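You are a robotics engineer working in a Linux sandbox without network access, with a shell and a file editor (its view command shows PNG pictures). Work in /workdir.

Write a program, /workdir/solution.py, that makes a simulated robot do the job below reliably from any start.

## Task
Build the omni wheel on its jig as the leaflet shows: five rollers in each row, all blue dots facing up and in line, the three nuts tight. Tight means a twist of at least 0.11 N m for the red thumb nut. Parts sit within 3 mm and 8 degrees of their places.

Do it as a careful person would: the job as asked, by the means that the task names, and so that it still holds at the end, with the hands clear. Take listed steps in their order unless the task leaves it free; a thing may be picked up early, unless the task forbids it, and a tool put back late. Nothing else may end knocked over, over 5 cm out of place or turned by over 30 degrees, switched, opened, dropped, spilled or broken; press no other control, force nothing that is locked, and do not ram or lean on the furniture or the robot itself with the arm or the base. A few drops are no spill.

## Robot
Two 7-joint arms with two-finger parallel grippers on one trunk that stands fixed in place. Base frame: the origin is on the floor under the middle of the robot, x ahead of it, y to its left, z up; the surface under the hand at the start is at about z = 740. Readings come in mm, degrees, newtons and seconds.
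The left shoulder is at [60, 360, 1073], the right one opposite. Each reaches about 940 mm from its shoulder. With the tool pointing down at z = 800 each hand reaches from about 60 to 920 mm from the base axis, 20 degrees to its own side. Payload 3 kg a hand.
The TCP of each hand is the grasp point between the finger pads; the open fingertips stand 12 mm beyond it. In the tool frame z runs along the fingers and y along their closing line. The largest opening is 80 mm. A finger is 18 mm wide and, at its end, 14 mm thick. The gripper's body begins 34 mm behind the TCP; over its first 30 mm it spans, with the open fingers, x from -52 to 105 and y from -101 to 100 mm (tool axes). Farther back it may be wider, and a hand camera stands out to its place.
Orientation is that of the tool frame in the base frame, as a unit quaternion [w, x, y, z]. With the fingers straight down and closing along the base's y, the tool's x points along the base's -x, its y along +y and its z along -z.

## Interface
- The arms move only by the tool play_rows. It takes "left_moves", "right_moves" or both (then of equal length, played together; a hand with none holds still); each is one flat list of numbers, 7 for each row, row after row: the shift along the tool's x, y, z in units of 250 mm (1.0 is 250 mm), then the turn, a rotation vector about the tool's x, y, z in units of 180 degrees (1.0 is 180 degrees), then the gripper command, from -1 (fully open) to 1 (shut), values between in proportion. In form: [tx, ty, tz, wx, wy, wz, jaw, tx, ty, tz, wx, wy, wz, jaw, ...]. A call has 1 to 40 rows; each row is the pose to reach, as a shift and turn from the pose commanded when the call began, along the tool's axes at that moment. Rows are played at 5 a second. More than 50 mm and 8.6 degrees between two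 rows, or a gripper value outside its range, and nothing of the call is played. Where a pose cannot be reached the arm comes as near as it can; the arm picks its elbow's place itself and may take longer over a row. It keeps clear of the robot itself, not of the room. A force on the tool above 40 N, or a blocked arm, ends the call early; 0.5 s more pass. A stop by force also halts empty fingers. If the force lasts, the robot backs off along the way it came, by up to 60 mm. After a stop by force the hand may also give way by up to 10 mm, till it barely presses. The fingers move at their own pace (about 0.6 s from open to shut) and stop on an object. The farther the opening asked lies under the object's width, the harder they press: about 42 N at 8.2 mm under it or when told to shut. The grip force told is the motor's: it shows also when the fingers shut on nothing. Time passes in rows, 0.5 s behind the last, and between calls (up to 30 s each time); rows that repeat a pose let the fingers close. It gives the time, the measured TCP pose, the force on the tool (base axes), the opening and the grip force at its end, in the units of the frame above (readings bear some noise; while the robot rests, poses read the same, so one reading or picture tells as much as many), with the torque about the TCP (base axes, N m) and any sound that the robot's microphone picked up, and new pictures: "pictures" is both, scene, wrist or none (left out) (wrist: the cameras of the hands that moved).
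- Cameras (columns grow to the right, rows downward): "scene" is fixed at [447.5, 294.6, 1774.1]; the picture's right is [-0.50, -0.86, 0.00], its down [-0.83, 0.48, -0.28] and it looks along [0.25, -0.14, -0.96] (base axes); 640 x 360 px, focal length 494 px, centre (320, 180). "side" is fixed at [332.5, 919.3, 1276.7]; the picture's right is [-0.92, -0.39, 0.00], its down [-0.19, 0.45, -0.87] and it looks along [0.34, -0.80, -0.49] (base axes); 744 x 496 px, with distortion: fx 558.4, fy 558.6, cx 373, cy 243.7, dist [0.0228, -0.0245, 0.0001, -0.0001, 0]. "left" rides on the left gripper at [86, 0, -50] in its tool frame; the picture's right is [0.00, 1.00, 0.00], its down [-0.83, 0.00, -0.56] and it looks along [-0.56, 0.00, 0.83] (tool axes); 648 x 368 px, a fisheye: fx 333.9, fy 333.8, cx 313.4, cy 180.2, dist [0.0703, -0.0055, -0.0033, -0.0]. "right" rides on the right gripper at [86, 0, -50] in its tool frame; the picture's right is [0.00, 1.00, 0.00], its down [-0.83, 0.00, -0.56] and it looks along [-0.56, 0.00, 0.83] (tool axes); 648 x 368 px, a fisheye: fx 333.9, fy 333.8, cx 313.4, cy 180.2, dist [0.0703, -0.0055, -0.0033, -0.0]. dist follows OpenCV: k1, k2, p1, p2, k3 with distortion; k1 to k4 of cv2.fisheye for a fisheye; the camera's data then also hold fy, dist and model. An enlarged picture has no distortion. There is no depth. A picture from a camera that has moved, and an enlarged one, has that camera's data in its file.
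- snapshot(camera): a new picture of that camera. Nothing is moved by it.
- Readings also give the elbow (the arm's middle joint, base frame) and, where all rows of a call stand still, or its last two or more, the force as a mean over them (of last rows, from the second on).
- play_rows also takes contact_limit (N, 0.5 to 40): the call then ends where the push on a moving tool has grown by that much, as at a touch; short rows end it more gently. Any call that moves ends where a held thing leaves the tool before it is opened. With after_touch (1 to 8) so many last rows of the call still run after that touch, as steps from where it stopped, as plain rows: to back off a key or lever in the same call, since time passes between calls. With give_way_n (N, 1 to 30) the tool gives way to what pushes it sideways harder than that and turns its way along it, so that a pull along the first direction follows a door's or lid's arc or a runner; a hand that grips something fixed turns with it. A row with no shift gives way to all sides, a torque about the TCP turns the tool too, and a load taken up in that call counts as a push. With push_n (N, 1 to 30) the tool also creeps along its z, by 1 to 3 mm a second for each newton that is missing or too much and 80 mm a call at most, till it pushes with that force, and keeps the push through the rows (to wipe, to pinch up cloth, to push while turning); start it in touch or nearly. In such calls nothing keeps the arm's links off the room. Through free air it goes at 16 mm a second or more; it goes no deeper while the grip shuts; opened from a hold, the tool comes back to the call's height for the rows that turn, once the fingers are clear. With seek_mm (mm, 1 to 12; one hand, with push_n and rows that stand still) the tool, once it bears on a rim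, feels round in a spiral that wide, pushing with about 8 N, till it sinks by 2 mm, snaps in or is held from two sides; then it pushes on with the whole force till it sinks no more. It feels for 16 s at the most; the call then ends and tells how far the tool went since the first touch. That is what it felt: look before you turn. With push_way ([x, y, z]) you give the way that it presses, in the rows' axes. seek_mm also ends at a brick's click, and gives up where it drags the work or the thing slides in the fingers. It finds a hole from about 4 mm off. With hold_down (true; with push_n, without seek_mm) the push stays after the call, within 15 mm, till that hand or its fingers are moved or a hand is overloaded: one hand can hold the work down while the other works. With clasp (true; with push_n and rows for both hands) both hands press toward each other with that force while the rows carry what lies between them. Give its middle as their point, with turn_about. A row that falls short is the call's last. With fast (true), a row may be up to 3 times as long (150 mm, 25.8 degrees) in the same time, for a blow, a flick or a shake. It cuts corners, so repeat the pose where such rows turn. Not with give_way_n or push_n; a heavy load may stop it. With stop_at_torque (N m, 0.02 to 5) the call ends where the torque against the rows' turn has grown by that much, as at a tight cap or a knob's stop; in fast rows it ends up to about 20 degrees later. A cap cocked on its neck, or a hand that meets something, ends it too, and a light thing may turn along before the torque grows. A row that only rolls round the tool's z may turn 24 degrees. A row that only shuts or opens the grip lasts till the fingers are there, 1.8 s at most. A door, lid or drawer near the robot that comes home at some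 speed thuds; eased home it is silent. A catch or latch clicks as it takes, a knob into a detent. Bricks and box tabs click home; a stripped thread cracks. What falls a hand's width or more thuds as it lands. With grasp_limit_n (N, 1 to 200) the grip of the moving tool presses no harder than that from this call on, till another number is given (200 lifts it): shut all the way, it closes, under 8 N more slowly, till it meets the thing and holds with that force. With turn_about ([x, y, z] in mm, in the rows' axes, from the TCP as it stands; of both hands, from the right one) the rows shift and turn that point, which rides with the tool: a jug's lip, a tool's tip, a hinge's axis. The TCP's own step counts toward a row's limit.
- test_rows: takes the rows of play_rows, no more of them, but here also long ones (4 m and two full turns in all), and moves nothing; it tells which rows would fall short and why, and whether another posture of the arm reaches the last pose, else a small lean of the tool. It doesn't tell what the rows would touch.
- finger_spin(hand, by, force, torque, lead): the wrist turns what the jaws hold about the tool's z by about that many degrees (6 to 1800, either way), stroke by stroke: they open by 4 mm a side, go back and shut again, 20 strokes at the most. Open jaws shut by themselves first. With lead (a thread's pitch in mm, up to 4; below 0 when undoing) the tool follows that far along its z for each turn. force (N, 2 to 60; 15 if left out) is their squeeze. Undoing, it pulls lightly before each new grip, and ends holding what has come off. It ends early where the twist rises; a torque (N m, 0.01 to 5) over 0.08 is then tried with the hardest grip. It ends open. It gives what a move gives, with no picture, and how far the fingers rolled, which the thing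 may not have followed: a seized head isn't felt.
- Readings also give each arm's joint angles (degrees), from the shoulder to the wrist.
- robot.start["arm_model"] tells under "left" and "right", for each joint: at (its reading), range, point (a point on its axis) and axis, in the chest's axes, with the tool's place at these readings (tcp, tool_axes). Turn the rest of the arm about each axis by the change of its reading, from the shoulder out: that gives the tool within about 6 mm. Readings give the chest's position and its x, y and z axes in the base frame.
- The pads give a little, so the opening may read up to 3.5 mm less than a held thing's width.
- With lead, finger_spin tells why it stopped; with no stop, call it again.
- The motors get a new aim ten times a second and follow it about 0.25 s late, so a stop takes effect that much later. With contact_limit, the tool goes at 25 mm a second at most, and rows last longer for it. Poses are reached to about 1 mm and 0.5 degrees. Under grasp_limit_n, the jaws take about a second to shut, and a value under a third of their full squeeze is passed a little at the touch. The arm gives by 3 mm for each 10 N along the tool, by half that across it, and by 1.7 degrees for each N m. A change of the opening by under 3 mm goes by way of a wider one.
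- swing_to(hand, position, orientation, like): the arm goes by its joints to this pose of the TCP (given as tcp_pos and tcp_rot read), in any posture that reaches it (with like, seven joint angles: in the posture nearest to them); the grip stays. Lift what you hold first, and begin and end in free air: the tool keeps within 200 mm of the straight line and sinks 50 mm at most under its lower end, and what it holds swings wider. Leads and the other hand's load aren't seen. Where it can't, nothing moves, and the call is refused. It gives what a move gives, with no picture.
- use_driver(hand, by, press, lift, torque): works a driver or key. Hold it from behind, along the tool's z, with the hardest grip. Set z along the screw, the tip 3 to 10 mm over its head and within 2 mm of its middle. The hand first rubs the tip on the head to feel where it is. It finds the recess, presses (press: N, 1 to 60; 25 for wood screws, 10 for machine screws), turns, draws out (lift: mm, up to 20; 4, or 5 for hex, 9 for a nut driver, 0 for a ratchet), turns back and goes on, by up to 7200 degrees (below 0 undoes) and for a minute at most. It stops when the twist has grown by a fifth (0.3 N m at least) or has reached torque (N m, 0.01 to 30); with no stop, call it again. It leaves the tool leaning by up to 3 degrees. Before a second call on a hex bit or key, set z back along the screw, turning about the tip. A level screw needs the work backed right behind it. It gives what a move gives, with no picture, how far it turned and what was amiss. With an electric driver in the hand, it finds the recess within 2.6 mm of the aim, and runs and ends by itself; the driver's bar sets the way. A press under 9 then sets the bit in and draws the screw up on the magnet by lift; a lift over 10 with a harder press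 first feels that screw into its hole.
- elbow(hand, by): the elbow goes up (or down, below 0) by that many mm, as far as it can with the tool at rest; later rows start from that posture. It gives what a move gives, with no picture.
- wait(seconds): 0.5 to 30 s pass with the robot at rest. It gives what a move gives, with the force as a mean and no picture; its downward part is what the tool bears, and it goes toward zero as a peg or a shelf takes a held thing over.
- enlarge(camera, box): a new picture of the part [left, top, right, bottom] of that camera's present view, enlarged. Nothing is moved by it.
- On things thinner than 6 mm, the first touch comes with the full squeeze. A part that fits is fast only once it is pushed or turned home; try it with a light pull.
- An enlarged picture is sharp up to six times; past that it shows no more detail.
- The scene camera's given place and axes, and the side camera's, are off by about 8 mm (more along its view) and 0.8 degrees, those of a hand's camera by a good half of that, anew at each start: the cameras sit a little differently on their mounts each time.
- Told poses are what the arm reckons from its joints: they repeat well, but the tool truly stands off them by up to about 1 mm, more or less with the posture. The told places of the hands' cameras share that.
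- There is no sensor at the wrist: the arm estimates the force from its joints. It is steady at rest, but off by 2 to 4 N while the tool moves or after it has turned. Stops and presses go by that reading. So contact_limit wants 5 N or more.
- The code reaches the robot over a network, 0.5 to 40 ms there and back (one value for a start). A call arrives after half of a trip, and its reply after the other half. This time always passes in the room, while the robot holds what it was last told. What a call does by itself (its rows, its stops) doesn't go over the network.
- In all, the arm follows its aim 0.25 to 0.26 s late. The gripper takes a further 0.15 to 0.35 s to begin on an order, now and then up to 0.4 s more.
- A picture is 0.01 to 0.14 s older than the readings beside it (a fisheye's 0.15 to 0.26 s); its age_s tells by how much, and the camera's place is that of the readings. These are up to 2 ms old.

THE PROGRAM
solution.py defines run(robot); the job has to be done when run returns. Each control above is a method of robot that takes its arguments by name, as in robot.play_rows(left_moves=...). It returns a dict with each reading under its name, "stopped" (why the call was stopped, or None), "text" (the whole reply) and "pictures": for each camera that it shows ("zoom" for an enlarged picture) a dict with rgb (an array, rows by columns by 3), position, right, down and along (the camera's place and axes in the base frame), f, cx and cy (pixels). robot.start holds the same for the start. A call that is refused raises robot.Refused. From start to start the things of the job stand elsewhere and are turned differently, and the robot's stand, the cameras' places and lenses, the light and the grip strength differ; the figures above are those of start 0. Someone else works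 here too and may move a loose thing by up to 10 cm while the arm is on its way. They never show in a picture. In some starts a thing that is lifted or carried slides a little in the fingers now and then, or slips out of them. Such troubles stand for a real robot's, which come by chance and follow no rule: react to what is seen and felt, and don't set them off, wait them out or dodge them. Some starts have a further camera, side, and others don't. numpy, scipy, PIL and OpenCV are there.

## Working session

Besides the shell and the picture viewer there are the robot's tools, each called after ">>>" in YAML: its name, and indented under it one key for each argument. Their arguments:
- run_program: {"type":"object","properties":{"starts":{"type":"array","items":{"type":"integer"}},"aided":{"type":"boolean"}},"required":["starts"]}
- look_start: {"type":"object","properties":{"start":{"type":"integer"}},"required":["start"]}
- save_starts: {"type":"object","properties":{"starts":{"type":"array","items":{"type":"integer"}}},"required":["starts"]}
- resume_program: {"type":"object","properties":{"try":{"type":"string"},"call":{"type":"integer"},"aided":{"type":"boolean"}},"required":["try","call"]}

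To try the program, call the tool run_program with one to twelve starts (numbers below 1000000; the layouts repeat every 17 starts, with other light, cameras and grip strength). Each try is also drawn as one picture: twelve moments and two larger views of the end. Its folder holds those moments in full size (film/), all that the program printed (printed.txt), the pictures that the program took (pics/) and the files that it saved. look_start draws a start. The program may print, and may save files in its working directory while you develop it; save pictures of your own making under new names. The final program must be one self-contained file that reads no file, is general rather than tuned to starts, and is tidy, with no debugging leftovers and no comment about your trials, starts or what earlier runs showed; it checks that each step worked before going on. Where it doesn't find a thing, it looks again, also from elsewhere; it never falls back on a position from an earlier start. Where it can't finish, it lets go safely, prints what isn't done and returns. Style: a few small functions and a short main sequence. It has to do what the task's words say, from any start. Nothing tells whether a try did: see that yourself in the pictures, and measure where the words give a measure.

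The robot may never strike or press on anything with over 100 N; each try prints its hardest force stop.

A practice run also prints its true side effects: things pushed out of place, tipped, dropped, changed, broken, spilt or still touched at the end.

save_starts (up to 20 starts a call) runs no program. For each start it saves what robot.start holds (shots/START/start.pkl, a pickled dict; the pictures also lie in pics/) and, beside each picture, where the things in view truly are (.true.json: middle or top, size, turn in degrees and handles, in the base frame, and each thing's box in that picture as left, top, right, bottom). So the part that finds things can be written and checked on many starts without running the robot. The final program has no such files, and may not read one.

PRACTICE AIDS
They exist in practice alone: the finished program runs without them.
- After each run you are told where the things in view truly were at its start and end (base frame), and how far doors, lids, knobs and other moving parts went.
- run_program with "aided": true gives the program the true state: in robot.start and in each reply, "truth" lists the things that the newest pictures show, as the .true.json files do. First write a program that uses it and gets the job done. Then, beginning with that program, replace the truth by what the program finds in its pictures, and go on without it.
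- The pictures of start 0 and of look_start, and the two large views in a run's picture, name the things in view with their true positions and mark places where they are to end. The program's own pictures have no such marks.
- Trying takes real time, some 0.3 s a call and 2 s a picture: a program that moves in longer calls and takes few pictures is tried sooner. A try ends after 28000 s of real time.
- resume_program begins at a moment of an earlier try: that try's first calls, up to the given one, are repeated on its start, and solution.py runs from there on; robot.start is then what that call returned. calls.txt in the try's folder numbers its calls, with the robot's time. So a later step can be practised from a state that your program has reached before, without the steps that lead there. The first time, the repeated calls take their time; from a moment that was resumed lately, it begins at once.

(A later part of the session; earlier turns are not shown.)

>>> run_program:
  starts: [41,42,43,44,45,51,52,53,54,1016,2036,3023]

```text
start 41: the program ran to its end; ended at 1044 s after 642 calls; force stops 0; side effects: none; picture: runs/034_start41/film.png
truly, at the start (base frame, mm): orange middle plate middle [747.0, 220.0, 774.0], turned -90.0 degrees; silver side plate middle [748.0, -160.0, 767.0], turned -90.0 degrees; black roller middle [401.0, 142.0, 751.0], turned 142.0 degrees; black roller middle [587.0, 269.0, 759.0], turned -109.0 degrees; black roller middle [467.0, 94.0, 751.0], turned -100.0 degrees; black roller middle [797.0, 97.0, 759.0], turned 119.0 degrees; black roller middle [578.0, 353.0, 759.0], turned -82.0 degrees; black roller middle [516.0, -195.0, 759.0], turned -4.0 degrees; black roller middle [650.0, -65.0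, 759.0], turned 12.0 degrees; black roller middle [538.0, -77.0, 759.0], turned -105.0 degrees; black roller middle [617.0, -317.0, 756.0], turned -101.0 degrees; black roller middle [788.0, -59.0, 759.0], turned -79.0 degrees; red thumb nut middle [631.0, 135.0, 753.0], turned -18.0 degrees; red thumb nut middle [726.0, -204.0, 753.0], turned -180.0 degrees; red thumb nut middle [695.0, 172.0, 753.0], turned -94.0 degrees; silver wheel hub middle [674.0, 30.0, 791.0], turned -90.0 degrees
truly, at the end (base frame, mm): orange middle plate middle [675.0, 31.0, 790.0], turned -92.0 degrees; silver side plate middle [676.0, 31.0, 807.0], turned -92.0 degrees; black roller middle [661.0, 79.0, 799.0], turned -164.0 degrees; black roller middle [716.0, 0.0, 799.0], turned -128.0 degrees; black roller middle [692.0, 78.0, 776.0], turned -20.0 degrees; black roller middle [635.0, 62.0, 776.0], turned 52.0 degrees; black roller middle [624.0, 33.0, 799.0], turned -92.0 degrees; black roller middle [658.0, -17.0, 799.0], turned -20.0 degrees; black roller middle [689.0, -18.0, 776.0], turned 16.0 degrees; black roller middle [726.0, 29.0, 776.0], turned -92.0 degrees; black roller middle [717.0, 59.0, 799.0], turned -56.0 degrees; black roller middle [633.0, 2.0, 776.0], turned -56.0 degrees; red thumb nut middle [665.0, 49.0, 817.0], turned -51.0 degrees; red thumb nut middle [664.0, 13.0, 817.0], turned -53.0 degrees; red thumb nut middle [696.0, 30.0, 817.0], turned -26.0 degrees
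Trying again: the left hand didn't arrive: stopped in row 9 (left hand): the held thing left the tool; the commanded pose is now the measured one.
Trying again: the nut is no longer there.
The wheel is built.

start 42: the program ran to its end; ended at 978 s after 628 calls; force stops 0; side effects: none; picture: runs/034_start42/film.png
truly, at the start (base frame, mm): orange middle plate middle [747.0, 270.0, 774.0], turned -90.0 degrees; silver side plate middle [748.0, -110.0, 767.0], turned -90.0 degrees; black roller middle [603.0, 462.0, 751.0], turned 70.0 degrees; black roller middle [641.0, 293.0, 759.0], turned 1.0 degrees; black roller middle [509.0, 144.0, 759.0], turned -176.0 degrees; black roller middle [450.0, 229.0, 751.0], turned -12.0 degrees; black roller middle [532.0, 328.0, 759.0], turned 18.0 degrees; black roller middle [810.0, 128.0, 759.0], turned 64.0 degrees; black roller middle [576.0, -159.0, 759.0], turned 91.0 degrees; black roller middle [596.0, -291.0, 751.0], turned 32.0 degrees; black roller middle [515.0, 100.0, 759.0], turned 177.0 degrees; black roller middle [796.0, 45.0, 759.0], turned -113.0 degrees; red thumb nut middle [510.0, 405.0, 753.0], turned -113.0 degrees; red thumb nut middle [759.0, 139.0, 753.0], turned -12.0 degrees; red thumb nut middle [662.0, 348.0, 753.0], turned 39.0 degrees; silver wheel hub middle [674.0, 80.0, 791.0], turned -90.0 degrees
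truly, at the end (base frame, mm): orange middle plate middle [672.0, 83.0, 790.0], turned -92.0 degrees; silver side plate middle [674.0, 83.0, 807.0], turned -92.0 degrees; black roller middle [713.0, 52.0, 799.0], turned 52.0 degrees; black roller middle [687.0, 34.0, 776.0], turned 16.0 degrees; black roller middle [630.0, 55.0, 776.0], turned 124.0 degrees; black roller middle [655.0, 36.0, 799.0], turned -20.0 degrees; black roller middle [659.0, 132.0, 799.0], turned 16.0 degrees; black roller middle [690.0, 130.0, 776.0], turned -20.0 degrees; black roller middle [715.0, 111.0, 799.0], turned 124.0 degrees; black roller middle [622.0, 85.0, 799.0], turned 88.0 degrees; black roller middle [632.0, 114.0, 776.0], turned -128.0 degrees; black roller middle [723.0, 82.0, 776.0], turned -92.0 degrees; red thumb nut middle [693.0, 82.0, 817.0], turned -163.0 degrees; red thumb nut middle [661.0, 65.0, 817.0], turned -16.0 degrees; red thumb nut middle [662.0, 101.0, 817.0], turned -45.0 degrees
The wheel is built.

start 43: the program ran to its end; ended at 932 s after 591 calls; force stops 0; side effects: none; picture: runs/034_start43/film.png
truly, at the start (base frame, mm): orange middle plate middle [747.0, 20.0, 774.0], turned -90.0 degrees; silver side plate middle [748.0, -360.0, 767.0], turned -90.0 degrees; black roller middle [537.0, -105.0, 759.0], turned 57.0 degrees; black roller middle [638.0, 44.0, 759.0], turned -12.0 degrees; black roller middle [453.0, -93.0, 751.0], turned -143.0 degrees; black roller middle [528.0, -1.0, 759.0], turned 33.0 degrees; black roller middle [464.0, 142.0, 751.0], turned -70.0 degrees; black roller middle [459.0, -307.0, 751.0], turned -102.0 degrees; black roller middle [543.0, -388.0, 759.0], turned 178.0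 degrees; black roller middle [464.0, -256.0, 751.0], turned -60.0 degrees; black roller middle [584.0, -485.0, 759.0], turned 24.0 degrees; black roller middle [784.0, -217.0, 759.0], turned -17.0 degrees; red thumb nut middle [785.0, -110.0, 753.0], turned -150.0 degrees; red thumb nut middle [511.0, 111.0, 753.0], turned -73.0 degrees; red thumb nut middle [618.0, -296.0, 753.0], turned 39.0 degrees; silver wheel hub middle [674.0, -170.0, 791.0], turned -90.0 degrees
truly, at the end (base frame, mm): orange middle plate middle [676.0, -171.0, 790.0], turned -92.0 degrees; silver side plate middle [677.0, -171.0, 807.0], turned -92.0 degrees; black roller middle [727.0, -172.0, 776.0], turned 88.0 degrees; black roller middle [693.0, -123.0, 776.0], turned -20.0 degrees; black roller middle [718.0, -143.0, 799.0], turned -56.0 degrees; black roller middle [690.0, -219.0, 776.0], turned 16.0 degrees; black roller middle [662.0, -122.0, 799.0], turned -164.0 degrees; black roller middle [659.0, -219.0, 799.0], turned -20.0 degrees; black roller middle [716.0, -202.0, 799.0], turned -128.0 degrees; black roller middle [636.0, -140.0, 776.0], turned -128.0 degrees; black roller middle [625.0, -170.0, 799.0], turned 88.0 degrees; black roller middle [634.0, -200.0, 776.0], turned -56.0 degrees; red thumb nut middle [665.0, -189.0, 817.0], turned 52.0 degrees; red thumb nut middle [697.0, -171.0, 817.0], turned -51.0 degrees; red thumb nut middle [666.0, -152.0, 817.0], turned 103.0 degrees
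The wheel is built.

start 44: the program ran to its end; ended at 1037 s after 653 calls; force stops 0; side effects: none; picture: runs/034_start44/film.png
truly, at the start (base frame, mm): orange middle plate middle [747.0, 120.0, 774.0], turned -90.0 degrees; silver side plate middle [748.0, -260.0, 767.0], turned -90.0 degrees; black roller middle [483.0, -21.0, 751.0], turned -138.0 degrees; black roller middle [450.0, -81.0, 751.0], turned 59.0 degrees; black roller middle [458.0, 44.0, 751.0], turned 127.0 degrees; black roller middle [572.0, 16.0, 759.0], turned 46.0 degrees; black roller middle [529.0, 300.0, 751.0], turned 62.0 degrees; black roller middle [510.0, -338.0, 759.0], turned 86.0 degrees; black roller middle [738.0, -380.0, 759.0], turned -10.0 degrees; black roller middle [507.0, -277.0, 759.0], turned -154.0 degrees; black roller middle [607.0, -289.0, 760.0], turned 172.0 degrees; black roller middle [721.0, -474.0, 751.0], turned -67.0 degrees; red thumb nut middle [768.0, 17.0, 753.0], turned -174.0 degrees; red thumb nut middle [599.0, 110.0, 753.0], turned 10.0 degrees; red thumb nut middle [666.0, -218.0, 753.0], turned -85.0 degrees; silver wheel hub middle [674.0, -70.0, 791.0], turned -90.0 degrees
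truly, at the end (base frame, mm): orange middle plate middle [674.0, -70.0, 790.0], turned -92.0 degrees; silver side plate middle [676.0, -70.0, 807.0], turned -92.0 degrees; black roller middle [634.0, -39.0, 776.0], turned -128.0 degrees; black roller middle [632.0, -98.0, 776.0], turned 124.0 degrees; black roller middle [692.0, -22.0, 776.0], turned 160.0 degrees; black roller middle [689.0, -118.0, 776.0], turned 16.0 degrees; black roller middle [661.0, -21.0, 799.0], turned 16.0 degrees; black roller middle [716.0, -42.0, 799.0], turned 124.0 degrees; black roller middle [624.0, -68.0, 799.0], turned 88.0 degrees; black roller middle [714.0, -100.0, 799.0], turned -128.0 degrees; black roller middle [725.0, -71.0, 776.0], turned 89.0 degrees; black roller middle [657.0, -117.0, 799.0], turned -20.0 degrees; red thumb nut middle [664.0, -51.0, 817.0], turned 111.0 degrees; red thumb nut middle [695.0, -70.0, 817.0], turned -3.0 degrees; red thumb nut middle [663.0, -87.0, 817.0], turned 36.0 degrees
Trying again: the right hand didn't arrive: stopped in row 10 (right hand): the held thing left the tool; the commanded pose is now the measured one.
Trying again: the right hand didn't arrive: stopped in row 11 (right hand): the held thing left the tool; the commanded pose is now the measured one.
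The wheel is built.

start 45: the program ran to its end; ended at 1129 s after 719 calls; force stops 0; side effects: none; picture: runs/034_start45/film.png
truly, at the start (base frame, mm): orange middle plate middle [747.0, 220.0, 774.0], turned -90.0 degrees; silver side plate middle [748.0, -160.0, 767.0], turned -90.0 degrees; black roller middle [614.0, 139.0, 759.0], turned -70.0 degrees; black roller middle [506.0, 369.0, 759.0], turned -36.0 degrees; black roller middle [522.0, 71.0, 759.0], turned -60.0 degrees; black roller middle [701.0, 336.0, 759.0], turned 80.0 degrees; black roller middle [474.0, 187.0, 751.0], turned 10.0 degrees; black roller middle [814.0, -32.0, 759.0], turned -24.0 degrees; black roller middle [516.0, -225.0, 759.0], turned 58.0 degrees; black roller middle [626.0, -257.0, 759.0], turned 77.0 degrees; black roller middle [615.0, -104.0, 759.0], turned -34.0 degrees; black roller middle [464.0, -90.0, 751.0], turned 69.0 degrees; red thumb nut middle [700.0, 85.0, 753.0], turned 38.0 degrees; red thumb nut middle [472.0, 232.0, 745.0], turned 111.0 degrees; red thumb nut middle [793.0, 87.0, 753.0], turned 120.0 degrees; silver wheel hub middle [674.0, 30.0, 791.0], turned -90.0 degrees
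truly, at the end (base frame, mm): orange middle plate middle [674.0, 35.0, 790.0], turned -92.0 degrees; silver side plate middle [676.0, 35.0, 807.0], turned -92.0 degrees; black roller middle [634.0, 66.0, 776.0], turned -128.0 degrees; black roller middle [656.0, -13.0, 799.0], turned 160.0 degrees; black roller middle [725.0, 33.0, 776.0], turned -92.0 degrees; black roller middle [714.0, 4.0, 799.0], turned 52.0 degrees; black roller middle [691.0, 82.0, 776.0], turned -20.0 degrees; black roller middle [660.0, 84.0, 799.0], turned 16.0 degrees; black roller middle [716.0, 63.0, 799.0], turned 124.0 degrees; black roller middle [623.0, 37.0, 799.0], turned 88.0 degrees; black roller middle [632.0, 6.0, 776.0], turned -56.0 degrees; black roller middle [688.0, -14.0, 776.0], turned 16.0 degrees; red thumb nut middle [663.0, 16.0, 817.0], turned 53.0 degrees; red thumb nut middle [695.0, 34.0, 817.0], turned 90.0 degrees; red thumb nut middle [664.0, 53.0, 817.0], turned 59.0 degrees
Trying again: the right hand didn't arrive: stopped in row 15 (right hand): the held thing left the tool; the commanded pose is now the measured one.
Trying again: the left hand didn't arrive: stopped in row 12 (left hand): the held thing left the tool; the commanded pose is now the measured one.
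Trying again: the roller is no longer there.
The wheel is built.

start 51: the program ran to its end; ended at 1166 s after 742 calls; force stops 0; side effects: none; picture: runs/034_start51/film.png
truly, at the start (base frame, mm): orange middle plate middle [747.0, 320.0, 774.0], turned -90.0 degrees; silver side plate middle [748.0, -60.0, 767.0], turned -90.0 degrees; black roller middle [462.0, -35.0, 751.0], turned 173.0 degrees; black roller middle [699.0, 462.0, 759.0], turned 32.0 degrees; black roller middle [628.0, 529.0, 751.0], turned -22.0 degrees; black roller middle [559.0, 150.0, 759.0], turned -120.0 degrees; black roller middle [613.0, 458.0, 759.0], turned -23.0 degrees; black roller middle [471.0, -138.0, 751.0], turned -138.0 degrees; black roller middle [460.0, 66.0, 751.0], turned 129.0 degrees; black roller middle [633.0, -172.0, 759.0], turned -156.0 degrees; black roller middle [785.0, 110.0, 759.0], turned 143.0 degrees; black roller middle [591.0, 21.0, 759.0], turned 6.0 degrees; red thumb nut middle [492.0, 344.0, 747.0], turned -92.0 degrees; red thumb nut middle [700.0, 38.0, 753.0], turned 10.0 degrees; red thumb nut middle [703.0, 230.0, 753.0], turned 94.0 degrees; silver wheel hub middle [674.0, 130.0, 791.0], turned -90.0 degrees
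truly, at the end (base frame, mm): orange middle plate middle [676.0, 130.0, 790.0], turned -92.0 degrees; silver side plate middle [677.0, 129.0, 807.0], turned -92.0 degrees; black roller middle [662.0, 178.0, 799.0], turned -164.0 degrees; black roller middle [715.0, 98.0, 799.0], turned 52.0 degrees; black roller middle [658.0, 82.0, 799.0], turned -20.0 degrees; black roller middle [693.0, 177.0, 776.0], turned 160.0 degrees; black roller middle [718.0, 158.0, 799.0], turned -56.0 degrees; black roller middle [625.0, 131.0, 799.0], turned -92.0 degrees; black roller middle [633.0, 101.0, 776.0], turned 124.0 degrees; black roller middle [689.0, 80.0, 776.0], turned 16.0 degrees; black roller middle [727.0, 128.0, 776.0], turned 88.0 degrees; black roller middle [635.0, 160.0, 776.0], turned 52.0 degrees; red thumb nut middle [665.0, 148.0, 817.0], turned -19.0 degrees; red thumb nut middle [664.0, 111.0, 817.0], turned 4.0 degrees; red thumb nut middle [696.0, 129.0, 817.0], turned 46.0 degrees
Trying again: the left hand didn't arrive: stopped in row 11 (left hand): the held thing left the tool; the commanded pose is now the measured one.
Trying again: the nut doesn't take the thread from this end.
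Trying again: the nut is no longer there.
Trying again: the nut doesn't take the thread from this end.
Trying again: the nut is no longer there.
The wheel is built.

start 52: the program ran to its end; ended at 1027 s after 620 calls; force stops 0; side effects: none; picture: runs/034_start52/film.png
truly, at the start (base frame, mm): orange middle plate middle [747.0, 220.0, 774.0], turned -90.0 degrees; silver side plate middle [748.0, -160.0, 767.0], turned -90.0 degrees; black roller middle [387.0, 152.0, 751.0], turned 24.0 degrees; black roller middle [841.0, 204.0, 759.0], turned -108.0 degrees; black roller middle [747.0, 334.0, 759.0], turned -94.0 degrees; black roller middle [452.0, 34.0, 751.0], turned 41.0 degrees; black roller middle [697.0, 339.0, 759.0], turned -123.0 degrees; black roller middle [508.0, 196.0, 759.0], turned 67.0 degrees; black roller middle [510.0, -165.0, 759.0], turned 160.0 degrees; black roller middle [542.0, -246.0, 759.0], turned -66.0 degrees; black roller middle [792.0, 71.0, 759.0], turned 9.0 degrees; black roller middle [409.0, -174.0, 751.0], turned -93.0 degrees; red thumb nut middle [445.0, 140.0, 745.0], turned 91.0 degrees; red thumb nut middle [644.0, 114.0, 753.0], turned 155.0 degrees; red thumb nut middle [828.0, -2.0, 753.0], turned -91.0 degrees; silver wheel hub middle [674.0, 30.0, 791.0], turned -90.0 degrees
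truly, at the end (base frame, mm): orange middle plate middle [677.0, 30.0, 790.0], turned -92.0 degrees; silver side plate middle [678.0, 30.0, 807.0], turned -92.0 degrees; black roller middle [716.0, -1.0, 799.0], turned 52.0 degrees; black roller middle [634.0, 1.0, 776.0], turned -56.0 degrees; black roller middle [691.0, -19.0, 776.0], turned -164.0 degrees; black roller middle [727.0, 29.0, 776.0], turned 88.0 degrees; black roller middle [663.0, 79.0, 799.0], turned -164.0 degrees; black roller middle [626.0, 31.0, 799.0], turned 88.0 degrees; black roller middle [694.0, 78.0, 776.0], turned 160.0 degrees; black roller middle [659.0, -17.0, 799.0], turned -20.0 degrees; black roller middle [636.0, 61.0, 776.0], turned 52.0 degrees; black roller middle [718.0, 59.0, 799.0], turned -56.0 degrees; red thumb nut middle [697.0, 29.0, 817.0], turned 66.0 degrees; red thumb nut middle [665.0, 12.0, 817.0], turned -93.0 degrees; red thumb nut middle [666.0, 49.0, 817.0], turned -53.0 degrees
Trying again: the roller is no longer there.
Trying again: the roller is no longer there.
The wheel is built.

start 53: the program ran to its end; ended at 1060 s after 652 calls; force stops 0; side effects: none; picture: runs/034_start53/film.png
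truly, at the start (base frame, mm): orange middle plate middle [747.0, 220.0, 774.0], turned -90.0 degrees; silver side plate middle [748.0, -160.0, 767.0], turned -90.0 degrees; black roller middle [640.0, 358.0, 759.0], turned 71.0 degrees; black roller middle [483.0, 313.0, 751.0], turned 152.0 degrees; black roller middle [509.0, 236.0, 759.0], turned -11.0 degrees; black roller middle [824.0, 18.0, 759.0], turned 154.0 degrees; black roller middle [467.0, 101.0, 751.0], turned -138.0 degrees; black roller middle [559.0, -67.0, 759.0], turned 47.0 degrees; black roller middle [452.0, -73.0, 751.0], turned -117.0 degrees; black roller middle [480.0, -257.0, 751.0], turned -99.0 degrees; black roller middle [581.0, -356.0, 751.0], turned -47.0 degrees; black roller middle [711.0, -287.0, 759.0], turned 179.0 degrees; red thumb nut middle [820.0, 150.0, 753.0], turned -76.0 degrees; red thumb nut middle [749.0, 90.0, 753.0], turned -109.0 degrees; red thumb nut middle [750.0, -27.0, 753.0], turned -28.0 degrees; silver wheel hub middle [674.0, 30.0, 791.0], turned -90.0 degrees
truly, at the end (base frame, mm): orange middle plate middle [676.0, 32.0, 790.0], turned -92.0 degrees; silver side plate middle [677.0, 32.0, 807.0], turned -92.0 degrees; black roller middle [716.0, 1.0, 799.0], turned 52.0 degrees; black roller middle [625.0, 34.0, 799.0], turned 88.0 degrees; black roller middle [693.0, 79.0, 776.0], turned -20.0 degrees; black roller middle [658.0, -16.0, 799.0], turned 160.0 degrees; black roller middle [690.0, -17.0, 776.0], turned -164.0 degrees; black roller middle [636.0, 63.0, 776.0], turned 52.0 degrees; black roller middle [633.0, 3.0, 776.0], turned -56.0 degrees; black roller middle [718.0, 60.0, 799.0], turned -56.0 degrees; black roller middle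 [662.0, 80.0, 799.0], turned 16.0 degrees; black roller middle [727.0, 30.0, 776.0], turned 88.0 degrees; red thumb nut middle [666.0, 50.0, 817.0], turned -141.0 degrees; red thumb nut middle [665.0, 13.0, 817.0], turned -126.0 degrees; red thumb nut middle [697.0, 31.0, 817.0], turned 85.0 degrees
The wheel is built.

start 54: the program ran to its end; ended at 1091 s after 696 calls; force stops 0; side effects: none; picture: runs/034_start54/film.png
truly, at the start (base frame, mm): orange middle plate middle [797.0, 220.0, 774.0], turned -90.0 degrees; silver side plate middle [798.0, -160.0, 767.0], turned -90.0 degrees; black roller middle [587.0, -109.0, 759.0], turned -102.0 degrees; black roller middle [559.0, 168.0, 759.0], turned -85.0 degrees; black roller middle [659.0, 346.0, 759.0], turned -9.0 degrees; black roller middle [512.0, 107.0, 751.0], turned 162.0 degrees; black roller middle [763.0, 344.0, 759.0], turned 162.0 degrees; black roller middle [521.0, 36.0, 751.0], turned -89.0 degrees; black roller middle [477.0, -81.0, 751.0], turned 66.0 degrees; black roller middle [728.0, -70.0, 759.0], turned 171.0 degrees; black roller middle [844.0, 20.0, 759.0], turned -149.0 degrees; black roller middle [601.0, -182.0, 759.0], turned 101.0 degrees; red thumb nut middle [804.0, -57.0, 753.0], turned -137.0 degrees; red thumb nut middle [652.0, 62.0, 753.0], turned 16.0 degrees; red thumb nut middle [591.0, -335.0, 745.0], turned 17.0 degrees; silver wheel hub middle [724.0, 30.0, 791.0], turned -90.0 degrees
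truly, at the end (base frame, mm): orange middle plate middle [725.0, 30.0, 790.0], turned -91.0 degrees; silver side plate middle [727.0, 30.0, 807.0], turned -92.0 degrees; black roller middle [776.0, 28.0, 776.0], turned -92.0 degrees; black roller middle [708.0, -18.0, 799.0], turned 161.0 degrees; black roller middle [711.0, 78.0, 799.0], turned -163.0 degrees; black roller middle [767.0, 58.0, 799.0], turned 125.0 degrees; black roller middle [766.0, -1.0, 799.0], turned -128.0 degrees; black roller middle [685.0, 60.0, 776.0], turned -128.0 degrees; black roller middle [674.0, 31.0, 799.0], turned 88.0 degrees; black roller middle [683.0, 1.0, 776.0], turned 124.0 degrees; black roller middle [742.0, 77.0, 776.0], turned 160.0 degrees; black roller middle [740.0, -19.0, 776.0], turned -164.0 degrees; red thumb nut middle [715.0, 48.0, 817.0], turned -163.0 degrees; red thumb nut middle [746.0, 29.0, 817.0], turned 31.0 degrees; red thumb nut middle [714.0, 12.0, 817.0], turned 129.0 degrees
Trying again: the roller is no longer there.
Trying again: the roller doesn't sit right.
Trying again: the roller is no longer there.
Trying again: the side plate didn't come up.
The wheel is built.

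start 1016: the program ran to its end; ended at 1079 s after 710 calls; force stops 0; side effects: none; picture: runs/034_start1016/film.png
truly, at the start (base frame, mm): orange middle plate middle [747.0, 120.0, 774.0], turned -90.0 degrees; silver side plate middle [748.0, -260.0, 767.0], turned -90.0 degrees; black roller middle [511.0, -135.0, 759.0], turned 47.0 degrees; black roller middle [573.0, -33.0, 759.0], turned 53.0 degrees; black roller middle [554.0, 38.0, 759.0], turned -97.0 degrees; black roller middle [817.0, -9.0, 759.0], turned 15.0 degrees; black roller middle [529.0, 145.0, 759.0], turned 132.0 degrees; black roller middle [658.0, -392.0, 759.0], turned 136.0 degrees; black roller middle [428.0, 61.0, 751.0], turned -83.0 degrees; black roller middle [594.0, -232.0, 759.0], turned -120.0 degrees; black roller middle [552.0, -437.0, 751.0], turned -13.0 degrees; black roller middle [789.0, -156.0, 759.0], turned 116.0 degrees; red thumb nut middle [822.0, 148.0, 753.0], turned -126.0 degrees; red thumb nut middle [495.0, -365.0, 745.0], turned -178.0 degrees; red thumb nut middle [469.0, -267.0, 745.0], turned 159.0 degrees; silver wheel hub middle [674.0, -70.0, 791.0], turned -90.0 degrees
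truly, at the end (base frame, mm): orange middle plate middle [675.0, -69.0, 790.0], turned -92.0 degrees; silver side plate middle [676.0, -69.0, 807.0], turned -92.0 degrees; black roller middle [692.0, -21.0, 776.0], turned 160.0 degrees; black roller middle [689.0, -118.0, 776.0], turned 16.0 degrees; black roller middle [634.0, -38.0, 776.0], turned -128.0 degrees; black roller middle [715.0, -100.0, 799.0], turned -128.0 degrees; black roller middle [624.0, -66.0, 799.0], turned 88.0 degrees; black roller middle [657.0, -116.0, 799.0], turned 160.0 degrees; black roller middle [717.0, -40.0, 799.0], turned -56.0 degrees; black roller middle [632.0, -97.0, 776.0], turned -56.0 degrees; black roller middle [660.0, -20.0, 799.0], turned 16.0 degrees; black roller middle [725.0, -71.0, 776.0], turned 88.0 degrees; red thumb nut middle [665.0, -50.0, 817.0], turned -163.0 degrees; red thumb nut middle [696.0, -70.0, 817.0], turned -66.0 degrees; red thumb nut middle [663.0, -87.0, 817.0], turned -20.0 degrees
Trying again: the fingers missed the roller.
Trying again: the right hand didn't arrive: stopped in row 11 (right hand): the held thing left the tool; the commanded pose is now the measured one.
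Trying again: the left hand didn't arrive: stopped in row 7 (left hand): the held thing left the tool; the commanded pose is now the measured one.
The wheel is built.

start 2036: the program ran to its end; ended at 1039 s after 619 calls; force stops 0; side effects: none; picture: runs/034_start2036/film.png
truly, at the start (base frame, mm): orange middle plate middle [747.0, 120.0, 774.0], turned -90.0 degrees; silver side plate middle [748.0, -260.0, 767.0], turned -90.0 degrees; black roller middle [511.0, -135.0, 759.0], turned 47.0 degrees; black roller middle [573.0, -33.0, 759.0], turned 53.0 degrees; black roller middle [554.0, 38.0, 759.0], turned -97.0 degrees; black roller middle [817.0, -9.0, 759.0], turned 15.0 degrees; black roller middle [529.0, 145.0, 759.0], turned 132.0 degrees; black roller middle [658.0, -392.0, 759.0], turned 136.0 degrees; black roller middle [428.0, 61.0, 751.0], turned -83.0 degrees; black roller middle [594.0, -232.0, 759.0], turned -120.0 degrees; black roller middle [552.0, -437.0, 751.0], turned -12.0 degrees; black roller middle [789.0, -156.0, 759.0], turned 116.0 degrees; red thumb nut middle [822.0, 148.0, 753.0], turned -126.0 degrees; red thumb nut middle [495.0, -365.0, 745.0], turned -178.0 degrees; red thumb nut middle [469.0, -267.0, 745.0], turned 159.0 degrees; silver wheel hub middle [674.0, -70.0, 791.0], turned -90.0 degrees
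truly, at the end (base frame, mm): orange middle plate middle [676.0, -69.0, 790.0], turned -92.0 degrees; silver side plate middle [677.0, -69.0, 807.0], turned -92.0 degrees; black roller middle [693.0, -21.0, 776.0], turned 160.0 degrees; black roller middle [690.0, -118.0, 776.0], turned 16.0 degrees; black roller middle [636.0, -38.0, 776.0], turned -128.0 degrees; black roller middle [716.0, -100.0, 799.0], turned -128.0 degrees; black roller middle [625.0, -66.0, 799.0], turned 88.0 degrees; black roller middle [658.0, -116.0, 799.0], turned 160.0 degrees; black roller middle [718.0, -40.0, 799.0], turned -56.0 degrees; black roller middle [634.0, -97.0, 776.0], turned -56.0 degrees; black roller middle [662.0, -20.0, 799.0], turned 16.0 degrees; black roller middle [726.0, -71.0, 776.0], turned 88.0 degrees; red thumb nut middle [666.0, -50.0, 817.0], turned 168.0 degrees; red thumb nut middle [697.0, -70.0, 817.0], turned -77.0 degrees; red thumb nut middle [665.0, -87.0, 817.0], turned -55.0 degrees
The wheel is built.

start 3023: the program ran to its end; ended at 1034 s after 611 calls; force stops 0; side effects: none; picture: runs/034_start3023/film.png
truly, at the start (base frame, mm): orange middle plate middle [747.0, 270.0, 774.0], turned -90.0 degrees; silver side plate middle [748.0, -110.0, 767.0], turned -90.0 degrees; black roller middle [474.0, -104.0, 751.0], turned -131.0 degrees; black roller middle [508.0, 290.0, 759.0], turned 63.0 degrees; black roller middle [493.0, 348.0, 755.0], turned 12.0 degrees; black roller middle [694.0, 384.0, 759.0], turned -154.0 degrees; black roller middle [763.0, 172.0, 759.0], turned 84.0 degrees; black roller middle [544.0, 19.0, 759.0], turned 164.0 degrees; black roller middle [835.0, 79.0, 759.0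], turned 109.0 degrees; black roller middle [726.0, -243.0, 759.0], turned 92.0 degrees; black roller middle [630.0, -233.0, 759.0], turned 162.0 degrees; black roller middle [621.0, -130.0, 759.0], turned 61.0 degrees; red thumb nut middle [786.0, -23.0, 753.0], turned -125.0 degrees; red thumb nut middle [540.0, -198.0, 753.0], turned -53.0 degrees; red thumb nut middle [617.0, -24.0, 753.0], turned -13.0 degrees; silver wheel hub middle [674.0, 80.0, 791.0], turned -90.0 degrees
truly, at the end (base frame, mm): orange middle plate middle [676.0, 81.0, 790.0], turned -91.0 degrees; silver side plate middle [677.0, 81.0, 807.0], turned -92.0 degrees; black roller middle [718.0, 110.0, 799.0], turned -55.0 degrees; black roller middle [716.0, 51.0, 799.0], turned 52.0 degrees; black roller middle [661.0, 130.0, 799.0], turned 16.0 degrees; black roller middle [690.0, 33.0, 776.0], turned -164.0 degrees; black roller middle [635.0, 112.0, 776.0], turned 52.0 degrees; black roller middle [692.0, 129.0, 776.0], turned 160.0 degrees; black roller middle [726.0, 80.0, 776.0], turned 88.0 degrees; black roller middle [625.0, 83.0, 799.0], turned 89.0 degrees; black roller middle [659.0, 34.0, 799.0], turned 161.0 degrees; black roller middle [634.0, 53.0, 776.0], turned 124.0 degrees; red thumb nut middle [665.0, 63.0, 817.0], turned 61.0 degrees; red thumb nut middle [697.0, 81.0, 817.0], turned 42.0 degrees; red thumb nut middle [666.0, 100.0, 817.0], turned -35.0 degrees
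Trying again: the roller is no longer there.
The wheel is built.
```

```bash
cd /workdir; md5sum solution.py; wc -l solution.py; ls runs | tail -15; ls runs/034_start45; ls runs/034_start45/film; tail -20 runs/034_start45/printed.txt
```

```text
5969591227a05c4e1663d8dc20786f7d  solution.py
1308 solution.py
032_start39
032_start40
033_start0
034_start1016
034_start2036
034_start3023
034_start41
034_start42
034_start43
034_start44
034_start45
034_start51
034_start52
034_start53
034_start54
calls.txt
film
film.png
pics
printed.txt
solution.py
00_0s.png
01_40s.png
02_88s.png
03_133s.png
04_186s.png
05_260s.png
06_406s.png
07_557s.png
08_691s.png
09_810s.png
10_1000s.png
11_1129s.png
Trying again: the right hand didn't arrive: stopped in row 15 (right hand): the held thing left the tool; the commanded pose is now the measured one.
Trying again: the left hand didn't arrive: stopped in row 12 (left hand): the held thing left the tool; the commanded pose is now the measured one.
Trying again: the roller is no longer there.
The wheel is built.
```

View /workdir/runs/034_start45/film.png

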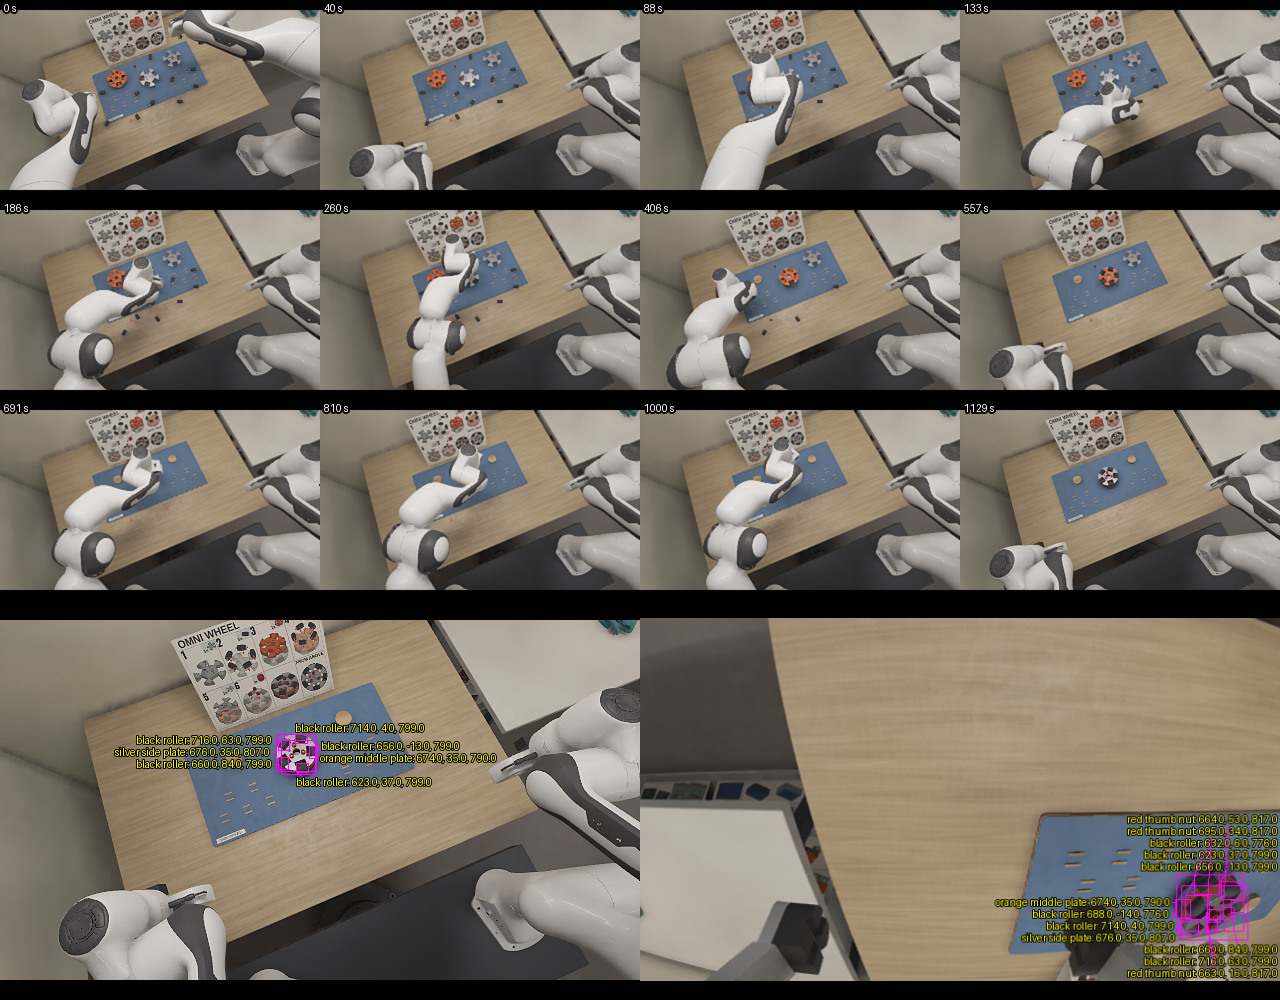

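```bash
cd /workdir; ls runs/034_start45/pics | grep scene | grep png | head -50; ls runs/034_start42/pics | grep scene | grep png; ls runs/034_start42/film; ls runs/034_start45/pics | grep png | tail -12
```

```text
000_scene.png
000_scene.png
00_0s.png
01_40s.png
02_76s.png
03_120s.png
04_173s.png
05_241s.png
06_335s.png
07_464s.png
08_640s.png
09_750s.png
10_881s.png
11_978s.png
726_zoom.png
727_zoom.png
748_zoom.png
749_zoom.png
751_zoom.png
752_zoom.png
770_zoom.png
771_zoom.png
773_zoom.png
774_zoom.png
775_zoom.png
776_zoom.png
```

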